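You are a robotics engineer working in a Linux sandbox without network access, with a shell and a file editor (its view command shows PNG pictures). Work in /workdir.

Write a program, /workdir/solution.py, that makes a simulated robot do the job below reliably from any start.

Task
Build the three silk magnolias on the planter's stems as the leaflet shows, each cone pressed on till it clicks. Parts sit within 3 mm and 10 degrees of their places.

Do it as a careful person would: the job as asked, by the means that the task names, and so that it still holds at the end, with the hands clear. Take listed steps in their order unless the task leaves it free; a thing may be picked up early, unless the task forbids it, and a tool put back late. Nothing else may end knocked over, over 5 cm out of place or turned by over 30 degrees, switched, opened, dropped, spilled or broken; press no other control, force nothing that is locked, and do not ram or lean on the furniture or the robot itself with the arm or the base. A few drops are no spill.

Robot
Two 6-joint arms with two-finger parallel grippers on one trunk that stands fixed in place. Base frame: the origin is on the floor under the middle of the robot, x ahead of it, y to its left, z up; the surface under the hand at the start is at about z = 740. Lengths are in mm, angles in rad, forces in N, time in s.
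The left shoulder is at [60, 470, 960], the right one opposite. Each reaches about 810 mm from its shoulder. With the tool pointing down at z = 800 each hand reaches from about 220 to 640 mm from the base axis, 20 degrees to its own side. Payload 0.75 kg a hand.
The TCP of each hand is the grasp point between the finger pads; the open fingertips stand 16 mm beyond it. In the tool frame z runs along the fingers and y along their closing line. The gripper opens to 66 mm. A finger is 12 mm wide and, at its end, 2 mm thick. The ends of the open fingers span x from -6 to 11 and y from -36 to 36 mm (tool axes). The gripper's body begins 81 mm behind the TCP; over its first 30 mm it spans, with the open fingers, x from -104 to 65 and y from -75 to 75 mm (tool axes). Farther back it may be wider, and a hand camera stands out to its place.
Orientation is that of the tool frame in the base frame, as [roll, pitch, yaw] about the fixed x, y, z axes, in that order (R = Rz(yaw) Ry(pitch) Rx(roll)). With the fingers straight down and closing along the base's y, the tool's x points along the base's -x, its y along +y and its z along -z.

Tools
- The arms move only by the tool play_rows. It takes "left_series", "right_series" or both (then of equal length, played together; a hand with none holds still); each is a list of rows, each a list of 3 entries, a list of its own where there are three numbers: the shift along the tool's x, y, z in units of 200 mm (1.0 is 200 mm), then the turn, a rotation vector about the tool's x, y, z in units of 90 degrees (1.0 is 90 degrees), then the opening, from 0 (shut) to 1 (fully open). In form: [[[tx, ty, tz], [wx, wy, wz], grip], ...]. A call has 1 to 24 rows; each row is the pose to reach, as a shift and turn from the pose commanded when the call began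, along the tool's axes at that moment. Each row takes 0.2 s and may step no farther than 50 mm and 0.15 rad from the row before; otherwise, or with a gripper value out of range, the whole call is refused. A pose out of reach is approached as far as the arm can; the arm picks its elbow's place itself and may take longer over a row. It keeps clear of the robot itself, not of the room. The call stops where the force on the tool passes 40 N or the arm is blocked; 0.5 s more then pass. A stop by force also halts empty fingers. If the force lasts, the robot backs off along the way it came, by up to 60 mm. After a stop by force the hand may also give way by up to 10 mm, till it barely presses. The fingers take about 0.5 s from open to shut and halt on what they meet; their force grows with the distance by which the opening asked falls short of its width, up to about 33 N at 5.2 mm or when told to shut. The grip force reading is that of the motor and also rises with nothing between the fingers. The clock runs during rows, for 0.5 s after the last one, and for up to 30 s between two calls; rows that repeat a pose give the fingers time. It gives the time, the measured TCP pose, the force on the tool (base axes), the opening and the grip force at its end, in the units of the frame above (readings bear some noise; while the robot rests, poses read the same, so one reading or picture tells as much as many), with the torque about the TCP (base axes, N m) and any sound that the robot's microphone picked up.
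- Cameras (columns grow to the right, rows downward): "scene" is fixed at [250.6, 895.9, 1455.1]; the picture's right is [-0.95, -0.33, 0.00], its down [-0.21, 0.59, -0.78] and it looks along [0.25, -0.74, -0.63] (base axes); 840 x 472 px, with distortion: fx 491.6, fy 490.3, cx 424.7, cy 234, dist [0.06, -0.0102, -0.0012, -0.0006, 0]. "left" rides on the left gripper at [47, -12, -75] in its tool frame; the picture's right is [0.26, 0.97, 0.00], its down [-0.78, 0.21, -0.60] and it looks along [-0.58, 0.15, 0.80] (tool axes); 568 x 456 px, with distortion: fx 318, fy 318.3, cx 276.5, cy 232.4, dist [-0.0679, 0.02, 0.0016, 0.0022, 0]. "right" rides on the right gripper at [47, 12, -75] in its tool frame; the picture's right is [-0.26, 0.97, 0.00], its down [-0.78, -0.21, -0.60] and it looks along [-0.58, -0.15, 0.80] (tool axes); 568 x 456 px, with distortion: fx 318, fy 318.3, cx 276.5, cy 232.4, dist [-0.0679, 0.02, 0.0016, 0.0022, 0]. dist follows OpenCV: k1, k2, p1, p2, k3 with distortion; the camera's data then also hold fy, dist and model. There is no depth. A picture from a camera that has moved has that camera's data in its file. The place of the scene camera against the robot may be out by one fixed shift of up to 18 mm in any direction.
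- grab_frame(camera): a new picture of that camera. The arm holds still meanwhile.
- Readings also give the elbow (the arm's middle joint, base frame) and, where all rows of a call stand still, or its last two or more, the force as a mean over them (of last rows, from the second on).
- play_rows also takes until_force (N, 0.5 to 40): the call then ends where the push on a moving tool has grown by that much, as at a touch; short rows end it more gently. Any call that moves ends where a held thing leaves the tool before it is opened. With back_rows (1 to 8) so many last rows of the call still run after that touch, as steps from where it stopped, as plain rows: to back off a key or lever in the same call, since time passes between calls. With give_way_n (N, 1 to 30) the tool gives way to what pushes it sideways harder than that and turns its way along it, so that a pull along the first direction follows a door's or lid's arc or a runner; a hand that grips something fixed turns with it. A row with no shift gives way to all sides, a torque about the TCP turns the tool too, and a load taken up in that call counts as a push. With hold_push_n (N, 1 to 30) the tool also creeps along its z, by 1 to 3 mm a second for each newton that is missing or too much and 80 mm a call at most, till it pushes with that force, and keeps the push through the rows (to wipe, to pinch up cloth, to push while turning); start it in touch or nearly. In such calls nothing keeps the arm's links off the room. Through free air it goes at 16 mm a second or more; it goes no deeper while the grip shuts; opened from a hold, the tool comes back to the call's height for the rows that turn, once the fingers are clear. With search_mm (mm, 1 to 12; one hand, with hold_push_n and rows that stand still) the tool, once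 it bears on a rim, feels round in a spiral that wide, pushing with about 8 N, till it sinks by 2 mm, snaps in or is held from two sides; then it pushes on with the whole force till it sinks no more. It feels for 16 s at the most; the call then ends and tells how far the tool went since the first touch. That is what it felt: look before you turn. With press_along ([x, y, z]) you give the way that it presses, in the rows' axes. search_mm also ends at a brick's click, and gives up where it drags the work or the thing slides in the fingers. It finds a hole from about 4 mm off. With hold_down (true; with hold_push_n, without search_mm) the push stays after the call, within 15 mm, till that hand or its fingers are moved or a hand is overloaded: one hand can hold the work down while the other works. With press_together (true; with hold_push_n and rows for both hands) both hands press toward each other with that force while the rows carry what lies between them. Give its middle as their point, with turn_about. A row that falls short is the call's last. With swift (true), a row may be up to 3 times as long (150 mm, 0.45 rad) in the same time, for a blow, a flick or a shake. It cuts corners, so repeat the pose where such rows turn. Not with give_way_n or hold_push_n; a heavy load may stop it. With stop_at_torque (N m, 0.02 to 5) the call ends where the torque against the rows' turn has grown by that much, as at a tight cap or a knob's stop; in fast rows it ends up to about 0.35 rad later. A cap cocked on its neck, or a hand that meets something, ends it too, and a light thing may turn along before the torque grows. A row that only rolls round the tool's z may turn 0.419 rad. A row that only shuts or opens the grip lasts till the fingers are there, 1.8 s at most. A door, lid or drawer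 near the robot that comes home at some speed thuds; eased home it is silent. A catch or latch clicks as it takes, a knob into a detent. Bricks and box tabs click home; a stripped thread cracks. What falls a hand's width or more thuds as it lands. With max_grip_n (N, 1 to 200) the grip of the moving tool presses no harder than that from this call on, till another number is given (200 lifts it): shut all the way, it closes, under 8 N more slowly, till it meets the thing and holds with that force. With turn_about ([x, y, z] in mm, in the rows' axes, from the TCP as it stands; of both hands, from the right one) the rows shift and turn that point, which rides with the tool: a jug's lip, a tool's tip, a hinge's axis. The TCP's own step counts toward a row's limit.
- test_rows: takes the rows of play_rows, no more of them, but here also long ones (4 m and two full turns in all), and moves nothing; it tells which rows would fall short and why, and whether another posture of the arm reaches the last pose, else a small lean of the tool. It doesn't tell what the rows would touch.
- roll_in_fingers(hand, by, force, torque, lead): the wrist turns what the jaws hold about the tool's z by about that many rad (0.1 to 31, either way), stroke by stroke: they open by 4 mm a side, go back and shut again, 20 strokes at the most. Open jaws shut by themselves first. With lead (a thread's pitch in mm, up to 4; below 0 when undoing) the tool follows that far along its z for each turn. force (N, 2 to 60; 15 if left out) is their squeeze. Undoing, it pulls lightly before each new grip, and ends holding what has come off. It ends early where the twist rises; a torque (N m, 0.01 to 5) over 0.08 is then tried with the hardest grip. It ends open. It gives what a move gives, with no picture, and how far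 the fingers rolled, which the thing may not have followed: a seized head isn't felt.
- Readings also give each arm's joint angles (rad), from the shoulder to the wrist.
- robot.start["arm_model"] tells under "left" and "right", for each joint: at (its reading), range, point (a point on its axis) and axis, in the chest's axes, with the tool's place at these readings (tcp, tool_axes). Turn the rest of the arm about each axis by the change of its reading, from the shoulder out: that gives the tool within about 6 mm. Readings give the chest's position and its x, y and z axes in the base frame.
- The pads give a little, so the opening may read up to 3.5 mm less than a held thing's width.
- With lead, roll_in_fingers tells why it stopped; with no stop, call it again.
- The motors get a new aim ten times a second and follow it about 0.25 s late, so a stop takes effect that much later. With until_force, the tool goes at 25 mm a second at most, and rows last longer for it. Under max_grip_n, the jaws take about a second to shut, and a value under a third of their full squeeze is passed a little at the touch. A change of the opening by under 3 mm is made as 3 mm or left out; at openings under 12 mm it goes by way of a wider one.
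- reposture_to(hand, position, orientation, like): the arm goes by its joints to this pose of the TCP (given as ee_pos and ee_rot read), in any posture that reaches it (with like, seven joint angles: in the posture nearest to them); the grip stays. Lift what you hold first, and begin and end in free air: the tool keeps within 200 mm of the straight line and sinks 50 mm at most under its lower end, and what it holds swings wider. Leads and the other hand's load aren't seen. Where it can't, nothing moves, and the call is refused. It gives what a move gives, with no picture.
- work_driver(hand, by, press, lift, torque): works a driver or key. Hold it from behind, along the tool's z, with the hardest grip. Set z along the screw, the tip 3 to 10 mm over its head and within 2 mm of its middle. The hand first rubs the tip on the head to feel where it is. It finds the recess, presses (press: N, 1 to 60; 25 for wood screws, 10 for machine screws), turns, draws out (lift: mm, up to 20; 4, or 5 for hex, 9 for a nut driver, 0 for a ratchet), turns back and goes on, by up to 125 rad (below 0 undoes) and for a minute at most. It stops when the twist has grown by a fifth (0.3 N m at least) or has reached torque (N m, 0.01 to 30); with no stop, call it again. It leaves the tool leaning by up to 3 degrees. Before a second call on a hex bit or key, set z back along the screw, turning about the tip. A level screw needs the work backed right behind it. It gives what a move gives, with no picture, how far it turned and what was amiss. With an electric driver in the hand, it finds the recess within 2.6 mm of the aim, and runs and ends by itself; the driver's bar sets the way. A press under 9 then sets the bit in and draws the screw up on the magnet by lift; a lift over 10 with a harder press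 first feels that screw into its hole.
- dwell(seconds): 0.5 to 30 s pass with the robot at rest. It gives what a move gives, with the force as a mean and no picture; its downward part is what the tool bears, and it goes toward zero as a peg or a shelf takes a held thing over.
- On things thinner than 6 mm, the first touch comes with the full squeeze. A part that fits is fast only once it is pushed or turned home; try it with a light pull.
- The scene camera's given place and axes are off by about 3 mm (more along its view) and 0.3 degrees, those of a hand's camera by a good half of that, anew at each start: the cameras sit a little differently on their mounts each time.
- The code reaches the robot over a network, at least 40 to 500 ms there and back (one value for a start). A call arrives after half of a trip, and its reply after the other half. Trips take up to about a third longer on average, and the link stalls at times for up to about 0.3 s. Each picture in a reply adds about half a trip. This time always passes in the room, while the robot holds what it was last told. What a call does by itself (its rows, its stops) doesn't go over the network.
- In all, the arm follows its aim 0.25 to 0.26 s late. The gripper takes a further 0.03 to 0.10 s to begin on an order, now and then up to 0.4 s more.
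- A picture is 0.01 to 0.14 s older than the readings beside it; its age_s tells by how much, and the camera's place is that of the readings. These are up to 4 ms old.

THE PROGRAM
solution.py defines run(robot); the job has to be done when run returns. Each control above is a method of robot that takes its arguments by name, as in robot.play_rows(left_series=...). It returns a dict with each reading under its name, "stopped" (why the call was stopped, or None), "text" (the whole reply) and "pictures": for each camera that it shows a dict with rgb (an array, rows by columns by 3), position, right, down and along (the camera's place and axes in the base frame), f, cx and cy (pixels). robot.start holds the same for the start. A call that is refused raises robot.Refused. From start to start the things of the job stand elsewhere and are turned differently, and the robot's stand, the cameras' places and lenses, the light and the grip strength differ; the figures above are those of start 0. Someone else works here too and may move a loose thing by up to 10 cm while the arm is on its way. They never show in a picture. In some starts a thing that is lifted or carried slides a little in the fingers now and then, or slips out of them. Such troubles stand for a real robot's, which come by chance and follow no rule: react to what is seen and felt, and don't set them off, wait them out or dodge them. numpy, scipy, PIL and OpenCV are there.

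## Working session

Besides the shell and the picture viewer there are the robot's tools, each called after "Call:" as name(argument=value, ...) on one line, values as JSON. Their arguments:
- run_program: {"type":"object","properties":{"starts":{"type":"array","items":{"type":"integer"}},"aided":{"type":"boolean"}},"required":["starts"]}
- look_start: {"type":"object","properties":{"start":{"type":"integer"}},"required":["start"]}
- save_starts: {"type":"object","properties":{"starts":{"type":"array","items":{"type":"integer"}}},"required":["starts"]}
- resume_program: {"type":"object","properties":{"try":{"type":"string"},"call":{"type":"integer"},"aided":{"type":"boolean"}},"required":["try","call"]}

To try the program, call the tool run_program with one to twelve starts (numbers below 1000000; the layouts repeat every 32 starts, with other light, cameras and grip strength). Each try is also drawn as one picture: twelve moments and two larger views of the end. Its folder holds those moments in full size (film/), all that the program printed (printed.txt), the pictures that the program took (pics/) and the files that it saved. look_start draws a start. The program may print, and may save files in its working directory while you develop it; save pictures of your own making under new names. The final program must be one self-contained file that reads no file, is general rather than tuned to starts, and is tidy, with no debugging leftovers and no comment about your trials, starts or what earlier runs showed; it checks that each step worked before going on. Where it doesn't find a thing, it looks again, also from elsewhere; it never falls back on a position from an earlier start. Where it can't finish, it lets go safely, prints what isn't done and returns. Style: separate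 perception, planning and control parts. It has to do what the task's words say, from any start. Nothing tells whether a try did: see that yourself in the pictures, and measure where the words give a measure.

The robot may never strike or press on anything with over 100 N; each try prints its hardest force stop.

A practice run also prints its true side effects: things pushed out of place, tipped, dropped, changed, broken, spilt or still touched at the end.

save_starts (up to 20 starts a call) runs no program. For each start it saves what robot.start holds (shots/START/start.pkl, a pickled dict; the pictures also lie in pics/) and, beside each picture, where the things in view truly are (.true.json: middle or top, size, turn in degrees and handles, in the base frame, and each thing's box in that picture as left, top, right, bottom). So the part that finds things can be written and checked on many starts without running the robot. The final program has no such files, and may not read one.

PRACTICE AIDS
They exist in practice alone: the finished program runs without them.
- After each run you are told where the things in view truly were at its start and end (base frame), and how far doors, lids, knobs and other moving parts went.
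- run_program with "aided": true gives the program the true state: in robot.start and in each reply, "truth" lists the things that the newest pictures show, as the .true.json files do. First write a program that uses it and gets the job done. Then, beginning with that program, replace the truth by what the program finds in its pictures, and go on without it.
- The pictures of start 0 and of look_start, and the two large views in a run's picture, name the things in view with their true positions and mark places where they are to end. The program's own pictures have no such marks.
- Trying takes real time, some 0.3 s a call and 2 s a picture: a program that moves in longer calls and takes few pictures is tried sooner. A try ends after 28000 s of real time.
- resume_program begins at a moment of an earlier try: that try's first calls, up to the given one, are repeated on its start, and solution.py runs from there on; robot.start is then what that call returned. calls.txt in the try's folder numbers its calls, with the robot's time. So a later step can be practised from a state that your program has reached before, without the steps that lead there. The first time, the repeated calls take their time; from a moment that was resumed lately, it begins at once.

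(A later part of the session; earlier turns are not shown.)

```bash
cd /workdir; cat src/30_parts.py; cat src/52_moves.py
```

```text
# =============================================================================
# Perception: the parts
# =============================================================================

@dataclass(frozen=True)
class Kind:
    name: str
    radius: float       # of the whole part, seen from above
    height: float       # of the whole part as it lies on the table
    hub: float          # the length of its hub, which is what it adds to a stem
    width: float        # between the fingers
    tips: float         # how high over the table the fingertips stay when they take it
    lobes: int          # its leaves or petals
    notch: float = 0.0  # the radius between two lobes
    brim: float = 0.0   # the height of the lobes' outline


LEAF = Kind("leaf pair", 59.0, 12.0, 12.0, 13.0, 3.3, 2, 12.0, 5.0)
WIDE = Kind("wide petal ring", 55.0, 23.0, 12.0, 13.0, 3.7, 6, 44.0, 20.0)
NARROW = Kind("narrow petal ring", 41.0, 32.0, 12.0, 13.0, 4.5, 6, 31.0, 25.0)
STAMEN = Kind("stamen ring", 12.0, 10.0, 10.0, 22.0, 0.7, 0)
CONE = Kind("cone", 13.0, 16.0, 24.0, 15.5, 1.5, 0)
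LAYERS = (LEAF, WIDE, NARROW, STAMEN, CONE)
HOLE_RADIUS = 3.6
CONE_BODY = lathe([(8.0, 0), (7.9, 12), (7.2, 16), (6.0, 19), (4.25, 21.5), (2.6, 23.2), (0.7, 24)])
CONE_REST = deg(92)         # a cone's lean from upright as it lies


@dataclass(eq=False)
class Part:
    kind: Kind
    pink: bool
    origin: np.ndarray      # the lower mouth of its hole
    axes: np.ndarray        # z runs up its hole, x to the tip of a leaf or petal
    relays: int = 0         # how often it has been laid elsewhere
    mishaps: list = field(default_factory=list)     # the moves that have failed on it

    @classmethod
    def lying(cls, kind, pink, middle, yaw):
        if kind is not CONE:
            return cls(kind, pink, np.array([*middle[:2], TABLE]), rot_z(yaw))
        axes = rot_z(yaw) @ rot_y(CONE_REST)
        return cls(kind, pink, np.array([*middle[:2], TABLE + 8]) - 12 * axes[:, 2], axes)

    @property
    def middle(self):
        return self.origin + self.axes[:, 2] * self.kind.hub / 2

    @property
    def yaw(self):
        return bearing(self.axes[:, 2 if self.kind is CONE else 0])

    @property
    def sort(self):
        return self.kind, self.pink

    def __str__(self):
        return ("pink " if self.pink else "") + self.kind.name


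@dataclass(eq=False)
class Hole:
    """The hole in a part's hub, as one picture shows it."""
    view: View
    pixel: np.ndarray
    kind: Kind
    pink: bool

    @property
    def place(self):
        return self.view.camera.at_height(self.pixel, TABLE + self.kind.hub)


def fit_hole(view, centre):
    """The middle of a lying hub's hole near `centre`, or None."""
    scale = view.scale(centre)
    fit = fit_outlines([view], lambda v: [Outline(centre + circle(32) * v[2] + [v[0], v[1], 0], darkness)],
                       [0, 0, HOLE_RADIUS], [3, 3, 1], (max(2.5, 1.5 * scale), 2, 1.5), 2.0)
    if fit.share < (0.7 if scale < 1.5 else 0.4) or fit.tried < 18 or not 2.7 < fit.values[2] < 4.4:
        return None
    return centre + [*fit.values[:2], 0]


def find_hole_centres(view, low=WORK_LOW, high=WORK_HIGH, rise=11.5):
    """The middles of the round dark holes that a picture shows between two corners of the table."""
    grid = level_grid(low, high, 1.0, TABLE + rise)
    light = cv2.GaussianBlur(view.tints(grid)[0], (5, 5), 0.7)
    ring = np.min([np.roll(light, step, (0, 1)) for step in np.round(circle(12)[:, :2] * 5.1).astype(int)], 0)
    depth = np.nan_to_num(ring - light)
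    peaks = grid[(depth > 0.4) & (depth == ndimage.maximum_filter(depth, 7))]
    centres = [fit_hole(view, peak) for peak in peaks[good_sight(view.camera.origin, peaks)]]
    return [centre for centre in centres if centre is not None]


def name_hub(view, centre):
    """Tells from the colours round a hole which part it belongs to: (kind, is it pink) or None."""
    def share(test, radius, rise):
        tints = view.tints(centre + circle(48) * radius + UP * rise)
        seen = np.isfinite(tints[0])
        return test(tints)[seen].mean() if seen.sum() >= 14 else np.nan

    if share(is_yellow, 5.5, 0) > 0.7:
        return (STAMEN, False) if share(is_yellow, 22, -10) < 0.3 else None
    if not share(lambda t: (t[1] < 0.13) & (t[2] < -0.24), 5.1, 0) > 0.6:
        return None
    for test, pink in ((is_pink, True), (is_cream, False)):
        if share(test, 22, -5) > 0.75:
            wide, narrow = share(test, 45, 2), share(test, 45, 20)
            if wide > 0.8:
                return (WIDE, pink) if share(test, 64, 8) < 0.5 else None
            return (NARROW, pink) if narrow < 0.3 and wide < 0.6 else None
    leafy = 0.08 < share(is_green, 38, -6) < 0.5 and share(is_wood, 22, -12) > 0.25
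    return (LEAF, False) if leafy else None


def find_holes(view):
    """All hub holes that a picture shows on the table."""
    named = [(view.camera.project(centre), name_hub(view, centre)) for centre in find_hole_centres(view)]
    return [Hole(view, pixel, *name) for pixel, name in named if name]


def find_turn(views, part):
    """How far the lobes that the pictures show are turned about the part's z from its x,
    and how well they match the outline (1 at best)."""
    kind = part.kind
    angles = np.arange(360) * np.pi / 180
    radii = np.linspace(max(kind.notch - 2, 24), kind.radius + 2, 12)[:, None]
    points = part.origin + (radii[..., None] * heading(angles) + UP * kind.brim) @ part.axes.T
    test = is_leaf if kind is LEAF else is_pink if part.pink else is_cream
    votes = np.array([np.where(np.isfinite(tints[0]), 2.0 * test(tints) - 1, 0)
                      for tints in (view.tints(points) for view in views)])
    across = wrap(angles, 2 * np.pi / kind.lobes) / min(np.pi / kind.lobes, deg(25 if kind is LEAF else 30))
    edge = kind.notch + (kind.radius - kind.notch) * np.sqrt(np.maximum(1 - across ** 2, 0))
    pattern = np.tanh((edge - radii) / 2)
    match = np.fft.irfft(np.fft.rfft(votes.sum(0)) * np.conj(np.fft.rfft(pattern))).sum(0)
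    match = ndimage.gaussian_filter1d(match, 1.5, mode="wrap")
    return wrap(angles[np.argmax(match)], 2 * np.pi / kind.lobes), match.max() / max(abs(votes).sum(), 1200)


def find_green_spots(view):
    """Where a picture shows something green of a cone's size on the bare table."""
    grid = level_grid(WORK_LOW, WORK_HIGH, 1.5, TABLE + 8)
    labels, _ = ndimage.label(ndimage.binary_opening(is_green(view.tints(grid)), iterations=2))
    spots = []
    for k, box in enumerate(ndimage.find_objects(labels)):
        cells = grid[box][labels[box] == k + 1]
        middle = cells.mean(0)
        around = view.tints(middle + circle(24) * 19)
        if (80 < len(cells) < 290 and np.linalg.norm(cells - middle, axis=1).max() < 19
                and good_sight(view.camera.origin, middle)
                and is_wood(around).mean() > 0.45 and is_green(around).mean() < 0.1):
            spots.append(middle)
    return spots


def fit_cone(views, middle):
    """The lying cone near `middle`, or None."""
    def model(values):
        cone = Part.lying(CONE, False, values, values[2])
        return [Outline(cone.origin + CONE_BODY @ cone.axes.T, greenness)]

    reach = max(5, 3.5 * max(view.scale(middle) for view in views))
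    fits = [fit_outlines(views, model, [*middle[:2], yaw], [2, 2, 0.6], (reach, reach, reach / 2, 3, 2), 2.0, 3.0)
            for yaw in np.arange(12) * np.pi / 6]
    best = max(fits, key=lambda fit: fit.found)
    return Part.lying(CONE, False, best.values, best.values[2]) if best.share > 0.35 and best.found > 15 else None


def clusters(items, keys, gate):
    """Sorts items into groups whose keys lie close together."""
    if len(items) < 2:
        return [[item] for item in items]
    labels = fclusterdata(keys, gate, "distance", method="average")
    return [[item for item, own in zip(items, labels) if own == label] for label in np.unique(labels)]


def group_holes(holes, gate):
    """Sorts sightings into groups that seem to show the same part."""
    keys = [[*hole.place[:2], 1000 * LAYERS.index(hole.kind), 1000 * hole.pink] for hole in holes]
    return clusters(holes, keys, gate)


class Sightings:
    """What a series of pictures shows of the parts that lie on the table."""

    def __init__(self, views=()):
        self.views, self.unasked, self.holes, self.spots = [], [], [], []
        for view in views:
            self.add(view)

    def add(self, view):
        self.views.append(view)
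        self.unasked.append(view)
        self.holes.extend(find_holes(view))
        self.spots.extend((view, view.camera.project(spot)) for spot in find_green_spots(view))

    def unconfirmed(self, parts):
        """Where pictures not asked about before seem to show a part other than the given ones."""
        places = [hole.place for hole in self.holes if hole.view in self.unasked]
        places += [view.camera.at_height(pixel, TABLE + 8) for view, pixel in self.spots if view in self.unasked]
        self.unasked = []
        return [place for place in places
                if all(np.linalg.norm((place - part.middle)[:2]) > max(part.kind.radius, 15) for part in parts)]

    def parts(self):
        """The parts on which two or more pictures agree, the surest first."""
        found = []
        for group in group_holes(self.holes, 6):
            part = Part.lying(group[0].kind, group[0].pink, np.median([hole.place for hole in group], 0), 0.0)
            if part.kind.lobes:
                part.axes = rot_z(find_turn([hole.view for hole in group], part)[0])
            found.append((len(group), part))
        spots = [(view, view.camera.at_height(pixel, TABLE + 8)) for view, pixel in self.spots]
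        for group in clusters(spots, [place for _, place in spots], 8):
            if len(group) > 1:
                views, places = zip(*group)
                found.append((len(group), fit_cone(views, np.mean(places, 0))))
        return [part for count, part in sorted(found, key=lambda pair: -pair[0]) if count > 1 and part]


def refind(view, part):
    """A lying part as a close picture shows it, or None if it isn't at its place."""
    if part.kind is CONE:
        middle = part.middle
        for _ in range(4):
            grid = level_grid(middle - 17, middle + 17, 1.0, TABLE + 8)
            green = is_green(view.tints(grid)) & (np.linalg.norm(grid - middle, axis=2) < 17)
            middle = grid[green].mean(0) if green.sum() > 30 else middle
        return fit_cone([view], middle)
    for centre in find_hole_centres(view, part.middle - 13, part.middle + 13, part.kind.hub):
        if np.linalg.norm((centre - part.middle)[:2]) < 6:
            found = Part.lying(part.kind, part.pink, centre, part.yaw)
            twist, match = find_turn([view], found) if part.kind.lobes else (0.0, 0.0)
            return Part.lying(part.kind, part.pink, centre, part.yaw + twist) if match > 0.35 else found
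    return None


def is_gone(view, part):
    """Whether a picture shows the bare table at a part's place."""
    return is_wood(view.tints(part.middle + circle(12) * 5)).mean() > 0.9


# =============================================================================
# Perception: a part between the fingers
# =============================================================================

PAD = np.array([0.0, 0.0, 10.0])        # the point between the pads that is set on a part's axis


@dataclass
class Hold:
    """How a part sits in the hand: its origin and axes in the tool's axes."""
    part: Part
    origin: np.ndarray
    axes: np.ndarray
    measured: bool = False

    @classmethod
    def of(cls, part, position, axes):
        inward = np.swapaxes(axes, -1, -2)
        return cls(part, turn(inward, part.origin - position), inward @ part.axes)

    def hand_pose(self, origin, axes):
        """The tool pose that gives the part this pose."""
        tool = axes @ np.swapaxes(self.axes, -1, -2)
        return origin - turn(tool, self.origin), tool

    def part_at(self, position, axes):
        return Part(self.part.kind, self.part.pink, position + axes @ self.origin, axes @ self.axes)

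    def centred(self, in_line):
        """The hold once the closing fingers have pushed the part to their middle, and maybe into line."""
        lengthwise = unit(self.axes[:, 2] * [1, 0, 1])
        axes = rot_vec(np.cross(self.axes[:, 2], lengthwise) * in_line) @ self.axes
        return Hold(self.part, self.middle * [1, 0, 1] - axes[:, 2] * self.part.kind.hub / 2, axes)

    def slid(self, shift, pitch):
        """The hold after the part has shifted, and has swung about the closing line."""
        return Hold(self.part, PAD + shift + rot_y(pitch) @ (self.origin - PAD), rot_y(pitch) @ self.axes, True)

    @property
    def middle(self):
        return (self.origin + self.top) / 2

    @property
    def top(self):
        return self.origin + self.axes[:, 2] * self.part.kind.hub

    def balls(self):
        """Balls (x, y, z, radius) in tool axes that cover the part."""
        kind = self.part.kind
        rim = circle(2 if kind is LEAF else 10) * max(kind.radius - 14, 0) + UP * (kind.brim or kind.hub / 2)
        points = np.concatenate([rim, rim * [0.5, 0.5, 0.6]])
        return np.c_[self.origin + points @ self.axes.T, np.full(len(points), 16.0)]


def held_outlines(part):
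    """The edges of a hub that show while it is between the fingers."""
    def rim(radius, height):
        return part.origin + lathe([(radius, height)], 32) @ part.axes.T

    def through(height):
        def shown(view, points):
            eye, points = ((p - part.origin) @ part.axes for p in (view.camera.origin, points))
            crossing = eye + (points - eye) * (height - eye[2]) / (points[:, 2:] - eye[2])
            return np.hypot(crossing[:, 0], crossing[:, 1]) < HOLE_RADIUS
        return shown

    top, bottom = part.kind.hub, 1.0
    return [Outline(rim(9.05 if part.kind is STAMEN else 7.05, top)),
            Outline(rim(HOLE_RADIUS, top), None, through(bottom)),
            Outline(rim(HOLE_RADIUS, bottom), None, through(top))]


def fit_hold(view, hold):
    """How a part sits in the fingers now, or None if the picture doesn't show it there."""
    away = unit((PAD - view.mount.place) * [1, 0, 1])
    ways = np.array([np.cross([0, 1, 0], away), [0, 1, 0], away])

    def slid(values):
        return hold.slid(values[:3] @ ways, values[3])

    def fit(up, depth, pitch):
        return fit_outlines([view], lambda values: held_outlines(slid(values).part_at(*view.hand)),
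                            [up, 0, depth, pitch], leeway, (5, 3, 2, 2), 2.0, 3.0)

    aslant = abs(away @ hold.axes[:, 2]) < np.cos(deg(30))
    if aslant:      # the outline then tells little of the distance
        leeway, depths, pitches = [1.5, 0.5, 0.05, 0.02], [0], [0]
    else:
        leeway, depths, pitches = [1.5, 0.7, 1.5, 0.05], [0, 4], [-0.12, 0, 0.12]
    best = fit(0, 0, 0)
    if best.share < 0.7:
        best = max([best, *(fit(*guess) for guess in product((-5, -2.5, 0, 2.5, 5), depths, pitches))],
< truncated lines 337-418 >
...(views[-1].tints(top)).mean() > 0.4 else None
    period = 2 * np.pi / part.kind.lobes
    yaws = np.arange(0, min(2 * period, np.pi), deg(1))
    scores = np.mean([match_rims(view, part, yaws) for view in views], axis=0)
    best = yaws[np.argmax(scores)]
    lead = scores.max() - scores[abs(wrap(yaws - best, period)) > deg(9)].max()
    return wrap(best, period) if lead > 0.09 - 0.012 * (len(views) - 1) else None


# =============================================================================
# Planning: how to take a part and bring it to its stem
# =============================================================================

AZIMUTHS = deg(np.arange(0, 360, 5.0))
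TILTS = deg(np.arange(-50, 46, 5.0))
HOVER = 55.0        # of the hand over a part on the table
PIN_HOVER = 18.0    # of a held part over a pin's tip


def grasp_pose(part, azimuth, tilt):
    """The tool pose(s) for taking a part, with the hand's azimuth counted from the part's yaw."""
    axes = hand_axes(part.yaw + azimuth, tilt)
    rise = part.kind.tips + 6 * (abs(np.sin(tilt)) + np.cos(tilt))
    floor = part.middle[2] - (8 if part.kind is CONE else part.kind.hub / 2)
    point = np.array([*part.middle[:2], floor]) + UP * np.asarray(rise)[..., None]
    return point - axes @ PAD, axes


def is_crosswise(kind, azimuth):
    """Whether the fingers meet a cone so far askew that they hold it as it lies, by its ends."""
    return (kind is CONE) & (abs(wrap(azimuth, np.pi)) > deg(12))


def settled(kind, azimuth):
    """The hand's azimuth from the part's yaw once the fingers have shut, which pushes a cone into line."""
    return azimuth - wrap(azimuth, np.pi) * (kind is CONE) * ~is_crosswise(kind, azimuth)


def opening_for(kind, crosswise=False):
    return (kind.hub if crosswise else kind.width) + (11.0 if kind is CONE else 8.0)


def stem_axes(kind, azimuth):
    """A part's axes on a stem, for a hand of this azimuth that took it along its yaw."""
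    return rot_z(azimuth + np.pi) if kind is CONE else rot_z(azimuth)


@dataclass
class Move:
    """One arm takes a part and brings it to a stem, or to a spot on the table."""
    part: Part
    side: str
    azimuth: float          # of the hand as it takes the part, counted from the part's yaw
    tilt: float
    goal: Part              # the part as it is to end
    stem: int = None
    cost: float = 0.0

    @property
    def crosswise(self):
        return is_crosswise(self.part.kind, self.azimuth)

    def distances(self):
        """How many grid steps each grasp (side, tilt, azimuth) lies from that of this move."""
        steps = np.maximum(abs(TILTS - self.tilt)[:, None], abs(wrap(AZIMUTHS - self.azimuth))) / deg(5)
        return np.array([steps if side == self.side else steps + np.inf for side in SIDES])


class Planner:
    """Searches hand poses on a grid of arms, tilts and azimuths, for one state of the scene."""

    RELAY_COST = 4.0

    def __init__(self, scene, chains):
        self.scene, self.chains = scene, chains
        self.table_costs, self.stem_costs = cache(self.table_costs), cache(self.stem_costs)

    def supposing(self, **changes):
        """The planner for a changed scene."""
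        return Planner(replace(self.scene, **changes), self.chains)

    def when_due(self, kind):
        """The planner for the time when the flowers have grown to this layer."""
        layer, planter = LAYERS.index(kind), self.scene.planter
        return self.supposing(planter=Planter(planter.pose, {
            stem: max(count, layer + abs(stem)) for stem, count in planter.layers.items()}))

    def pose_costs(self, room, opening, positions, axes, rises, slack=0.0):
        """The cost (side, ...) of hand poses that must be good at each of the rises.

        A `slack` of 1 allows for the small errors that turn up as a plan is carried out."""
        costs = np.full((len(SIDES),) + positions.shape[:-1], np.inf)
        for side, out in zip(SIDES, costs):
            chain = self.chains[side]
            q = np.array([chain.inverse(positions + UP * rise, axes) for rise in rises])
            margin = joint_margin(q).min(0) + 0.03 * slack
            usable = (margin > 0) & (np.ptp(q, axis=0).max(-1) < 1.0)
            if usable.any():
                q = q[:, usable]
                gap = np.min([room.clearance(chain, level, opening) for level in q], axis=0) + 2 * slack
                strain = 2.0 * np.exp(-margin[usable] / 0.08) + np.exp((JOINT_LOW[2] - q[..., 2].min(0)) / 0.15)
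                out[usable] = np.where(gap > 0, 4 * np.exp(-abs(gap) / 5) + 0.4 * abs(q[0, :, 3]) + strain, np.inf)
        return costs

    def reach_costs(self, part, room, crosswise=False):
        """The cost (side, tilt, azimuth from the part's yaw) of having the hand at a lying part."""
        positions, axes = grasp_pose(part, *np.meshgrid(AZIMUTHS, TILTS))
        return self.pose_costs(room, opening_for(part.kind, crosswise), positions, axes, (0.0, HOVER))

    @staticmethod
    def grasp_costs(part):
        """The cost (side, tilt, azimuth from the part's yaw) of gripping a part, wherever it lies."""
        costs = (TILTS[:, None] / deg(40)) ** 4 + sum(4.0 * (move.distances() < 3.5) for move in part.mishaps)
        if part.kind is NARROW:     # a finger that leans farther meets the rim of its bowl
            costs = costs + 6.0 * (abs(TILTS[:, None]) > deg(36))
        if part.kind is CONE:
            costs = costs + np.where(is_crosswise(CONE, AZIMUTHS), 2.5 + 1.5 * abs(np.sin(2 * AZIMUTHS)),
                                     30 * np.sin(AZIMUTHS) ** 2)
        return costs

    def table_costs(self, part):
        """The cost (side, tilt, azimuth from the part's yaw) of taking a lying part."""
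        room = Room(self.scene, part)
        costs = self.reach_costs(part, room)
        if part.kind is CONE:
            costs = np.where(is_crosswise(CONE, AZIMUTHS), self.reach_costs(part, room, True), costs)
        return costs + self.grasp_costs(part)

    def can_take(self, move):
        """Whether a move's grasp is in reach and clear, as the part lies now."""
        position, axes = grasp_pose(move.part, move.azimuth, move.tilt)
        costs = self.pose_costs(Room(self.scene, move.part), opening_for(move.part.kind, move.crosswise),
                                position[None], axes[None], (0.0, HOVER), 1.0)
        return np.isfinite(costs[SIDES.index(move.side), 0])

    def seat_costs(self, hold, stem, axes, slack=0.0):
        """The cost (side, ...) of lowering a held part with these axes onto a stem."""
        planter, kind = self.scene.planter, hold.part.kind
        seat = planter.place(stem, kind).origin
        rises = (0.0, planter.tip(stem)[2] - seat[2] + PIN_HOVER)
        return self.pose_costs(Room(self.scene, without_stem=stem), opening_for(kind), *hold.hand_pose(seat, axes),
                               rises, slack)

    def stem_costs(self, kind, stem):
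        """The cost (side, tilt on the table, azimuth from the planter's yaw) of threading a part.

        The camera is to be on top there, looking down the part's hole."""
        part = Part.lying(kind, False, (0.0, 0.0), 0.0)
        azimuths, tilts = np.meshgrid(AZIMUTHS, TILTS)
        if kind is CONE:
            costs = np.where(tilts < deg(-32), ((tilts + deg(46)) / deg(8)) ** 2, np.inf)
        else:
            steepest = deg(36 if kind is NARROW else 46)
            costs = np.where((tilts > deg(12)) & (tilts < steepest), ((tilts - deg(28)) / deg(14)) ** 2, np.inf)
        costs, usable = np.array([costs] * len(SIDES)), np.isfinite(costs)
        hold = Hold.of(part, *grasp_pose(part, 0 * azimuths[usable], tilts[usable]))
        costs[:, usable] += self.seat_costs(hold, stem, stem_axes(kind, self.scene.planter.pose[2] + azimuths[usable]))
        return costs

    def turn_on_stem(self, move, hold, axes):
        """The axes for a part on its stem, `axes` if they will do, given how it really sits in the fingers."""
        turns = wrap(AZIMUTHS[::len(AZIMUTHS) // (move.part.kind.lobes or len(AZIMUTHS))])
        costs = self.seat_costs(hold, move.stem, rot_z(turns) @ axes, 1.0)[SIDES.index(move.side)]
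        if np.isinf(costs.min()):
            return None
        return rot_z(turns[np.argmin(costs + 2.0 * (turns != 0) + abs(turns))]) @ axes

    def turning_grasp(self, move, twist, near):
        """The hand's azimuth and tilt for taking a part on its stem, and how much of `twist` it can turn it by.

        Other things being equal, the azimuth is to be `near` a given one."""
        costs = self.stem_costs(move.part.kind, move.stem)[SIDES.index(move.side)]
        azimuths, swept, options = self.scene.planter.pose[2] + AZIMUTHS, costs, []
        for steps in range(1, 10):
            swept = np.maximum(swept, np.roll(costs, -steps * int(np.sign(twist)), axis=1))
            turned = np.clip(twist, -AZIMUTHS[steps], AZIMUTHS[steps])
            total = swept + abs(wrap(azimuths - near)) + abs(twist - turned) / deg(4)
            tilt, azimuth = cheapest(total)
            options.append((total[tilt, azimuth], azimuths[azimuth], TILTS[tilt], turned))
        cost, *grasp = min(options)
        return grasp if np.isfinite(cost) else (near, move.tilt, np.clip(twist, -deg(6), deg(6)))

    def last_leg(self, part, stem):
        """The cost (side, tilt, azimuth from the part's yaw) of going on to a stem from each grasp,
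        and the index of the hand's azimuth at the stem."""
        count = len(AZIMUTHS)
        shifts = (np.arange(count)[:, None] + np.arange(0, count, count // (part.kind.lobes or count))) % count
        options = self.stem_costs(part.kind, stem)[..., shifts]
        if part.kind is CONE:
            options[:, :, 1:] = np.inf
        return options.min(-1), shifts[np.arange(count), options.argmin(-1)]

    def direct(self, part, stem):
        """The move that brings a part to a stem in one go, or None."""
        onward, arrival = self.last_leg(part, stem)
        costs = self.table_costs(part) + onward
        best = side, tilt, azimuth = cheapest(costs)
        if np.isinf(costs[best]):
            return None
        planter = self.scene.planter
        goal = planter.place(stem, part.kind)
        goal.axes = stem_axes(part.kind, planter.pose[2] + AZIMUTHS[arrival[best]] - AZIMUTHS[azimuth])
        return Move(part, SIDES[side], AZIMUTHS[azimuth], TILTS[tilt], goal, stem, costs[best])

    def free_spots(self, part, shunned):
        """Places on the bare table, and for each the room that the part has there at each yaw."""
        ground, kind = self.scene.ground, part.kind
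        spots = level_grid((290, -340), (640, 470), 15.0, TABLE).reshape(-1, 3)
        radius = 16.5 if kind is LEAF else kind.radius
        offsets = heading(AZIMUTHS[::3, None]) * np.linspace(-1, 1, 5)[:, None] * (kind.radius - radius)
        discs = spots[:, None, None] + offsets
        gaps = nearest_block(discs, [*self.scene.blocks(part), *shunned])
        inland = ndimage.distance_transform_edt(ground.level)[ground.cells(discs)] * ground.STEP
        gaps = np.minimum(gaps, inland - 10).min(-1).repeat(3, axis=1) - radius
        usable = gaps.max(1) > 10
        return spots[usable], gaps[usable]

    def relay(self, part, stem=None, shunned=(), taking=None):
        """The move that lays a part where it can be taken when it is due and, if a stem is given,
        from where it can be brought to that stem; or None. `taking` gives the grasps' costs."""
        taking = self.table_costs(part) if taking is None else taking
        onward = np.zeros_like(taking) if stem is None else self.last_leg(part, stem)[0]
        onward = onward + self.grasp_costs(replace(part, mishaps=[]))
        spots, gaps = self.free_spots(part, shunned)
        if np.isinf(taking.min()) or np.isinf(onward.min()) or not len(spots):
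            return None

        def strain(costs):
            reach = np.array([np.linalg.norm((spots - SHOULDER[side])[:, :2], axis=1) for side in SIDES])
            return (costs.min((1, 2))[:, None] + (np.maximum(reach - 560, 0) / 80) ** 2).min(0)

        promise = (strain(taking) + strain(onward) + 4 * np.exp(-gaps.max(1) / 25)
                   + np.linalg.norm(spots - part.middle, axis=1) / 500)
        room, count = Room(self.when_due(part.kind).scene, part), len(AZIMUTHS)
        laying, retaking = ((np.arange(count)[:, None] + np.round(azimuths / AZIMUTHS[1]).astype(int)) % count
                            for azimuths in (settled(part.kind, AZIMUTHS), AZIMUTHS))
        best = None
        for attempt in range(40):
            k = np.argmin(promise)
            if np.isinf(promise[k]) or (best and attempt >= 8):
                break
            promise[np.linalg.norm(spots - spots[k], axis=1) < 25] = np.inf
            there = self.reach_costs(Part.lying(part.kind, part.pink, spots[k], 0.0), room)
            first, second = there[..., laying] + taking[:, :, None], there[..., retaking] + onward[:, :, None]
            costs = (first.min((0, 1, 3)) + second.min((0, 1, 3)) + self.RELAY_COST * (1 + part.relays)
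                     + np.where(gaps[k] > 10, 4 * np.exp(-gaps[k] / 15), np.inf))
            yaw = np.argmin(costs)
            if costs[yaw] < (best.cost if best else np.inf):
                side, tilt, azimuth = cheapest(first[:, :, yaw])
                goal = Part.lying(part.kind, part.pink, spots[k], AZIMUTHS[yaw])
                best = Move(part, SIDES[side], AZIMUTHS[azimuth], TILTS[tilt], goal, None, costs[yaw])
        return best

    def set_down(self, move, shunned):
        """The move that lays down the part which was taken for another move; or None."""
        return self.relay(move.part, shunned=shunned, taking=np.where(move.distances() < 0.5, 0.0, np.inf))

    def move_for(self, part, stem):
        """The next move on a part's way to a stem, or None."""
        direct = self.direct(part, stem)
        if direct and direct.cost < 7:
            return direct
        return min(filter(None, (direct, self.relay(part, stem))), key=lambda move: move.cost, default=None)

    def make_room(self, part, plan):
        """The move that takes away whichever other part keeps plan(planner) from finding a move; or None."""
        loose = self.scene.loose
        if not plan(self.supposing(loose=[part])):
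            return None
        for blocker in sorted(loose, key=lambda other: np.linalg.norm(other.middle - part.middle))[1:]:
            others = [other for other in loose if other is not blocker]
            freed = plan(self.supposing(loose=others))
            if freed:
                shunned = [(*at.middle[:2], 0, 0, 0, at.kind.radius + 35, 0) for at in (part, freed.goal, blocker)]
                move = self.relay(blocker, shunned=shunned)
                if move and plan(self.supposing(loose=others + [move.goal])):
                    return move
        return None
```

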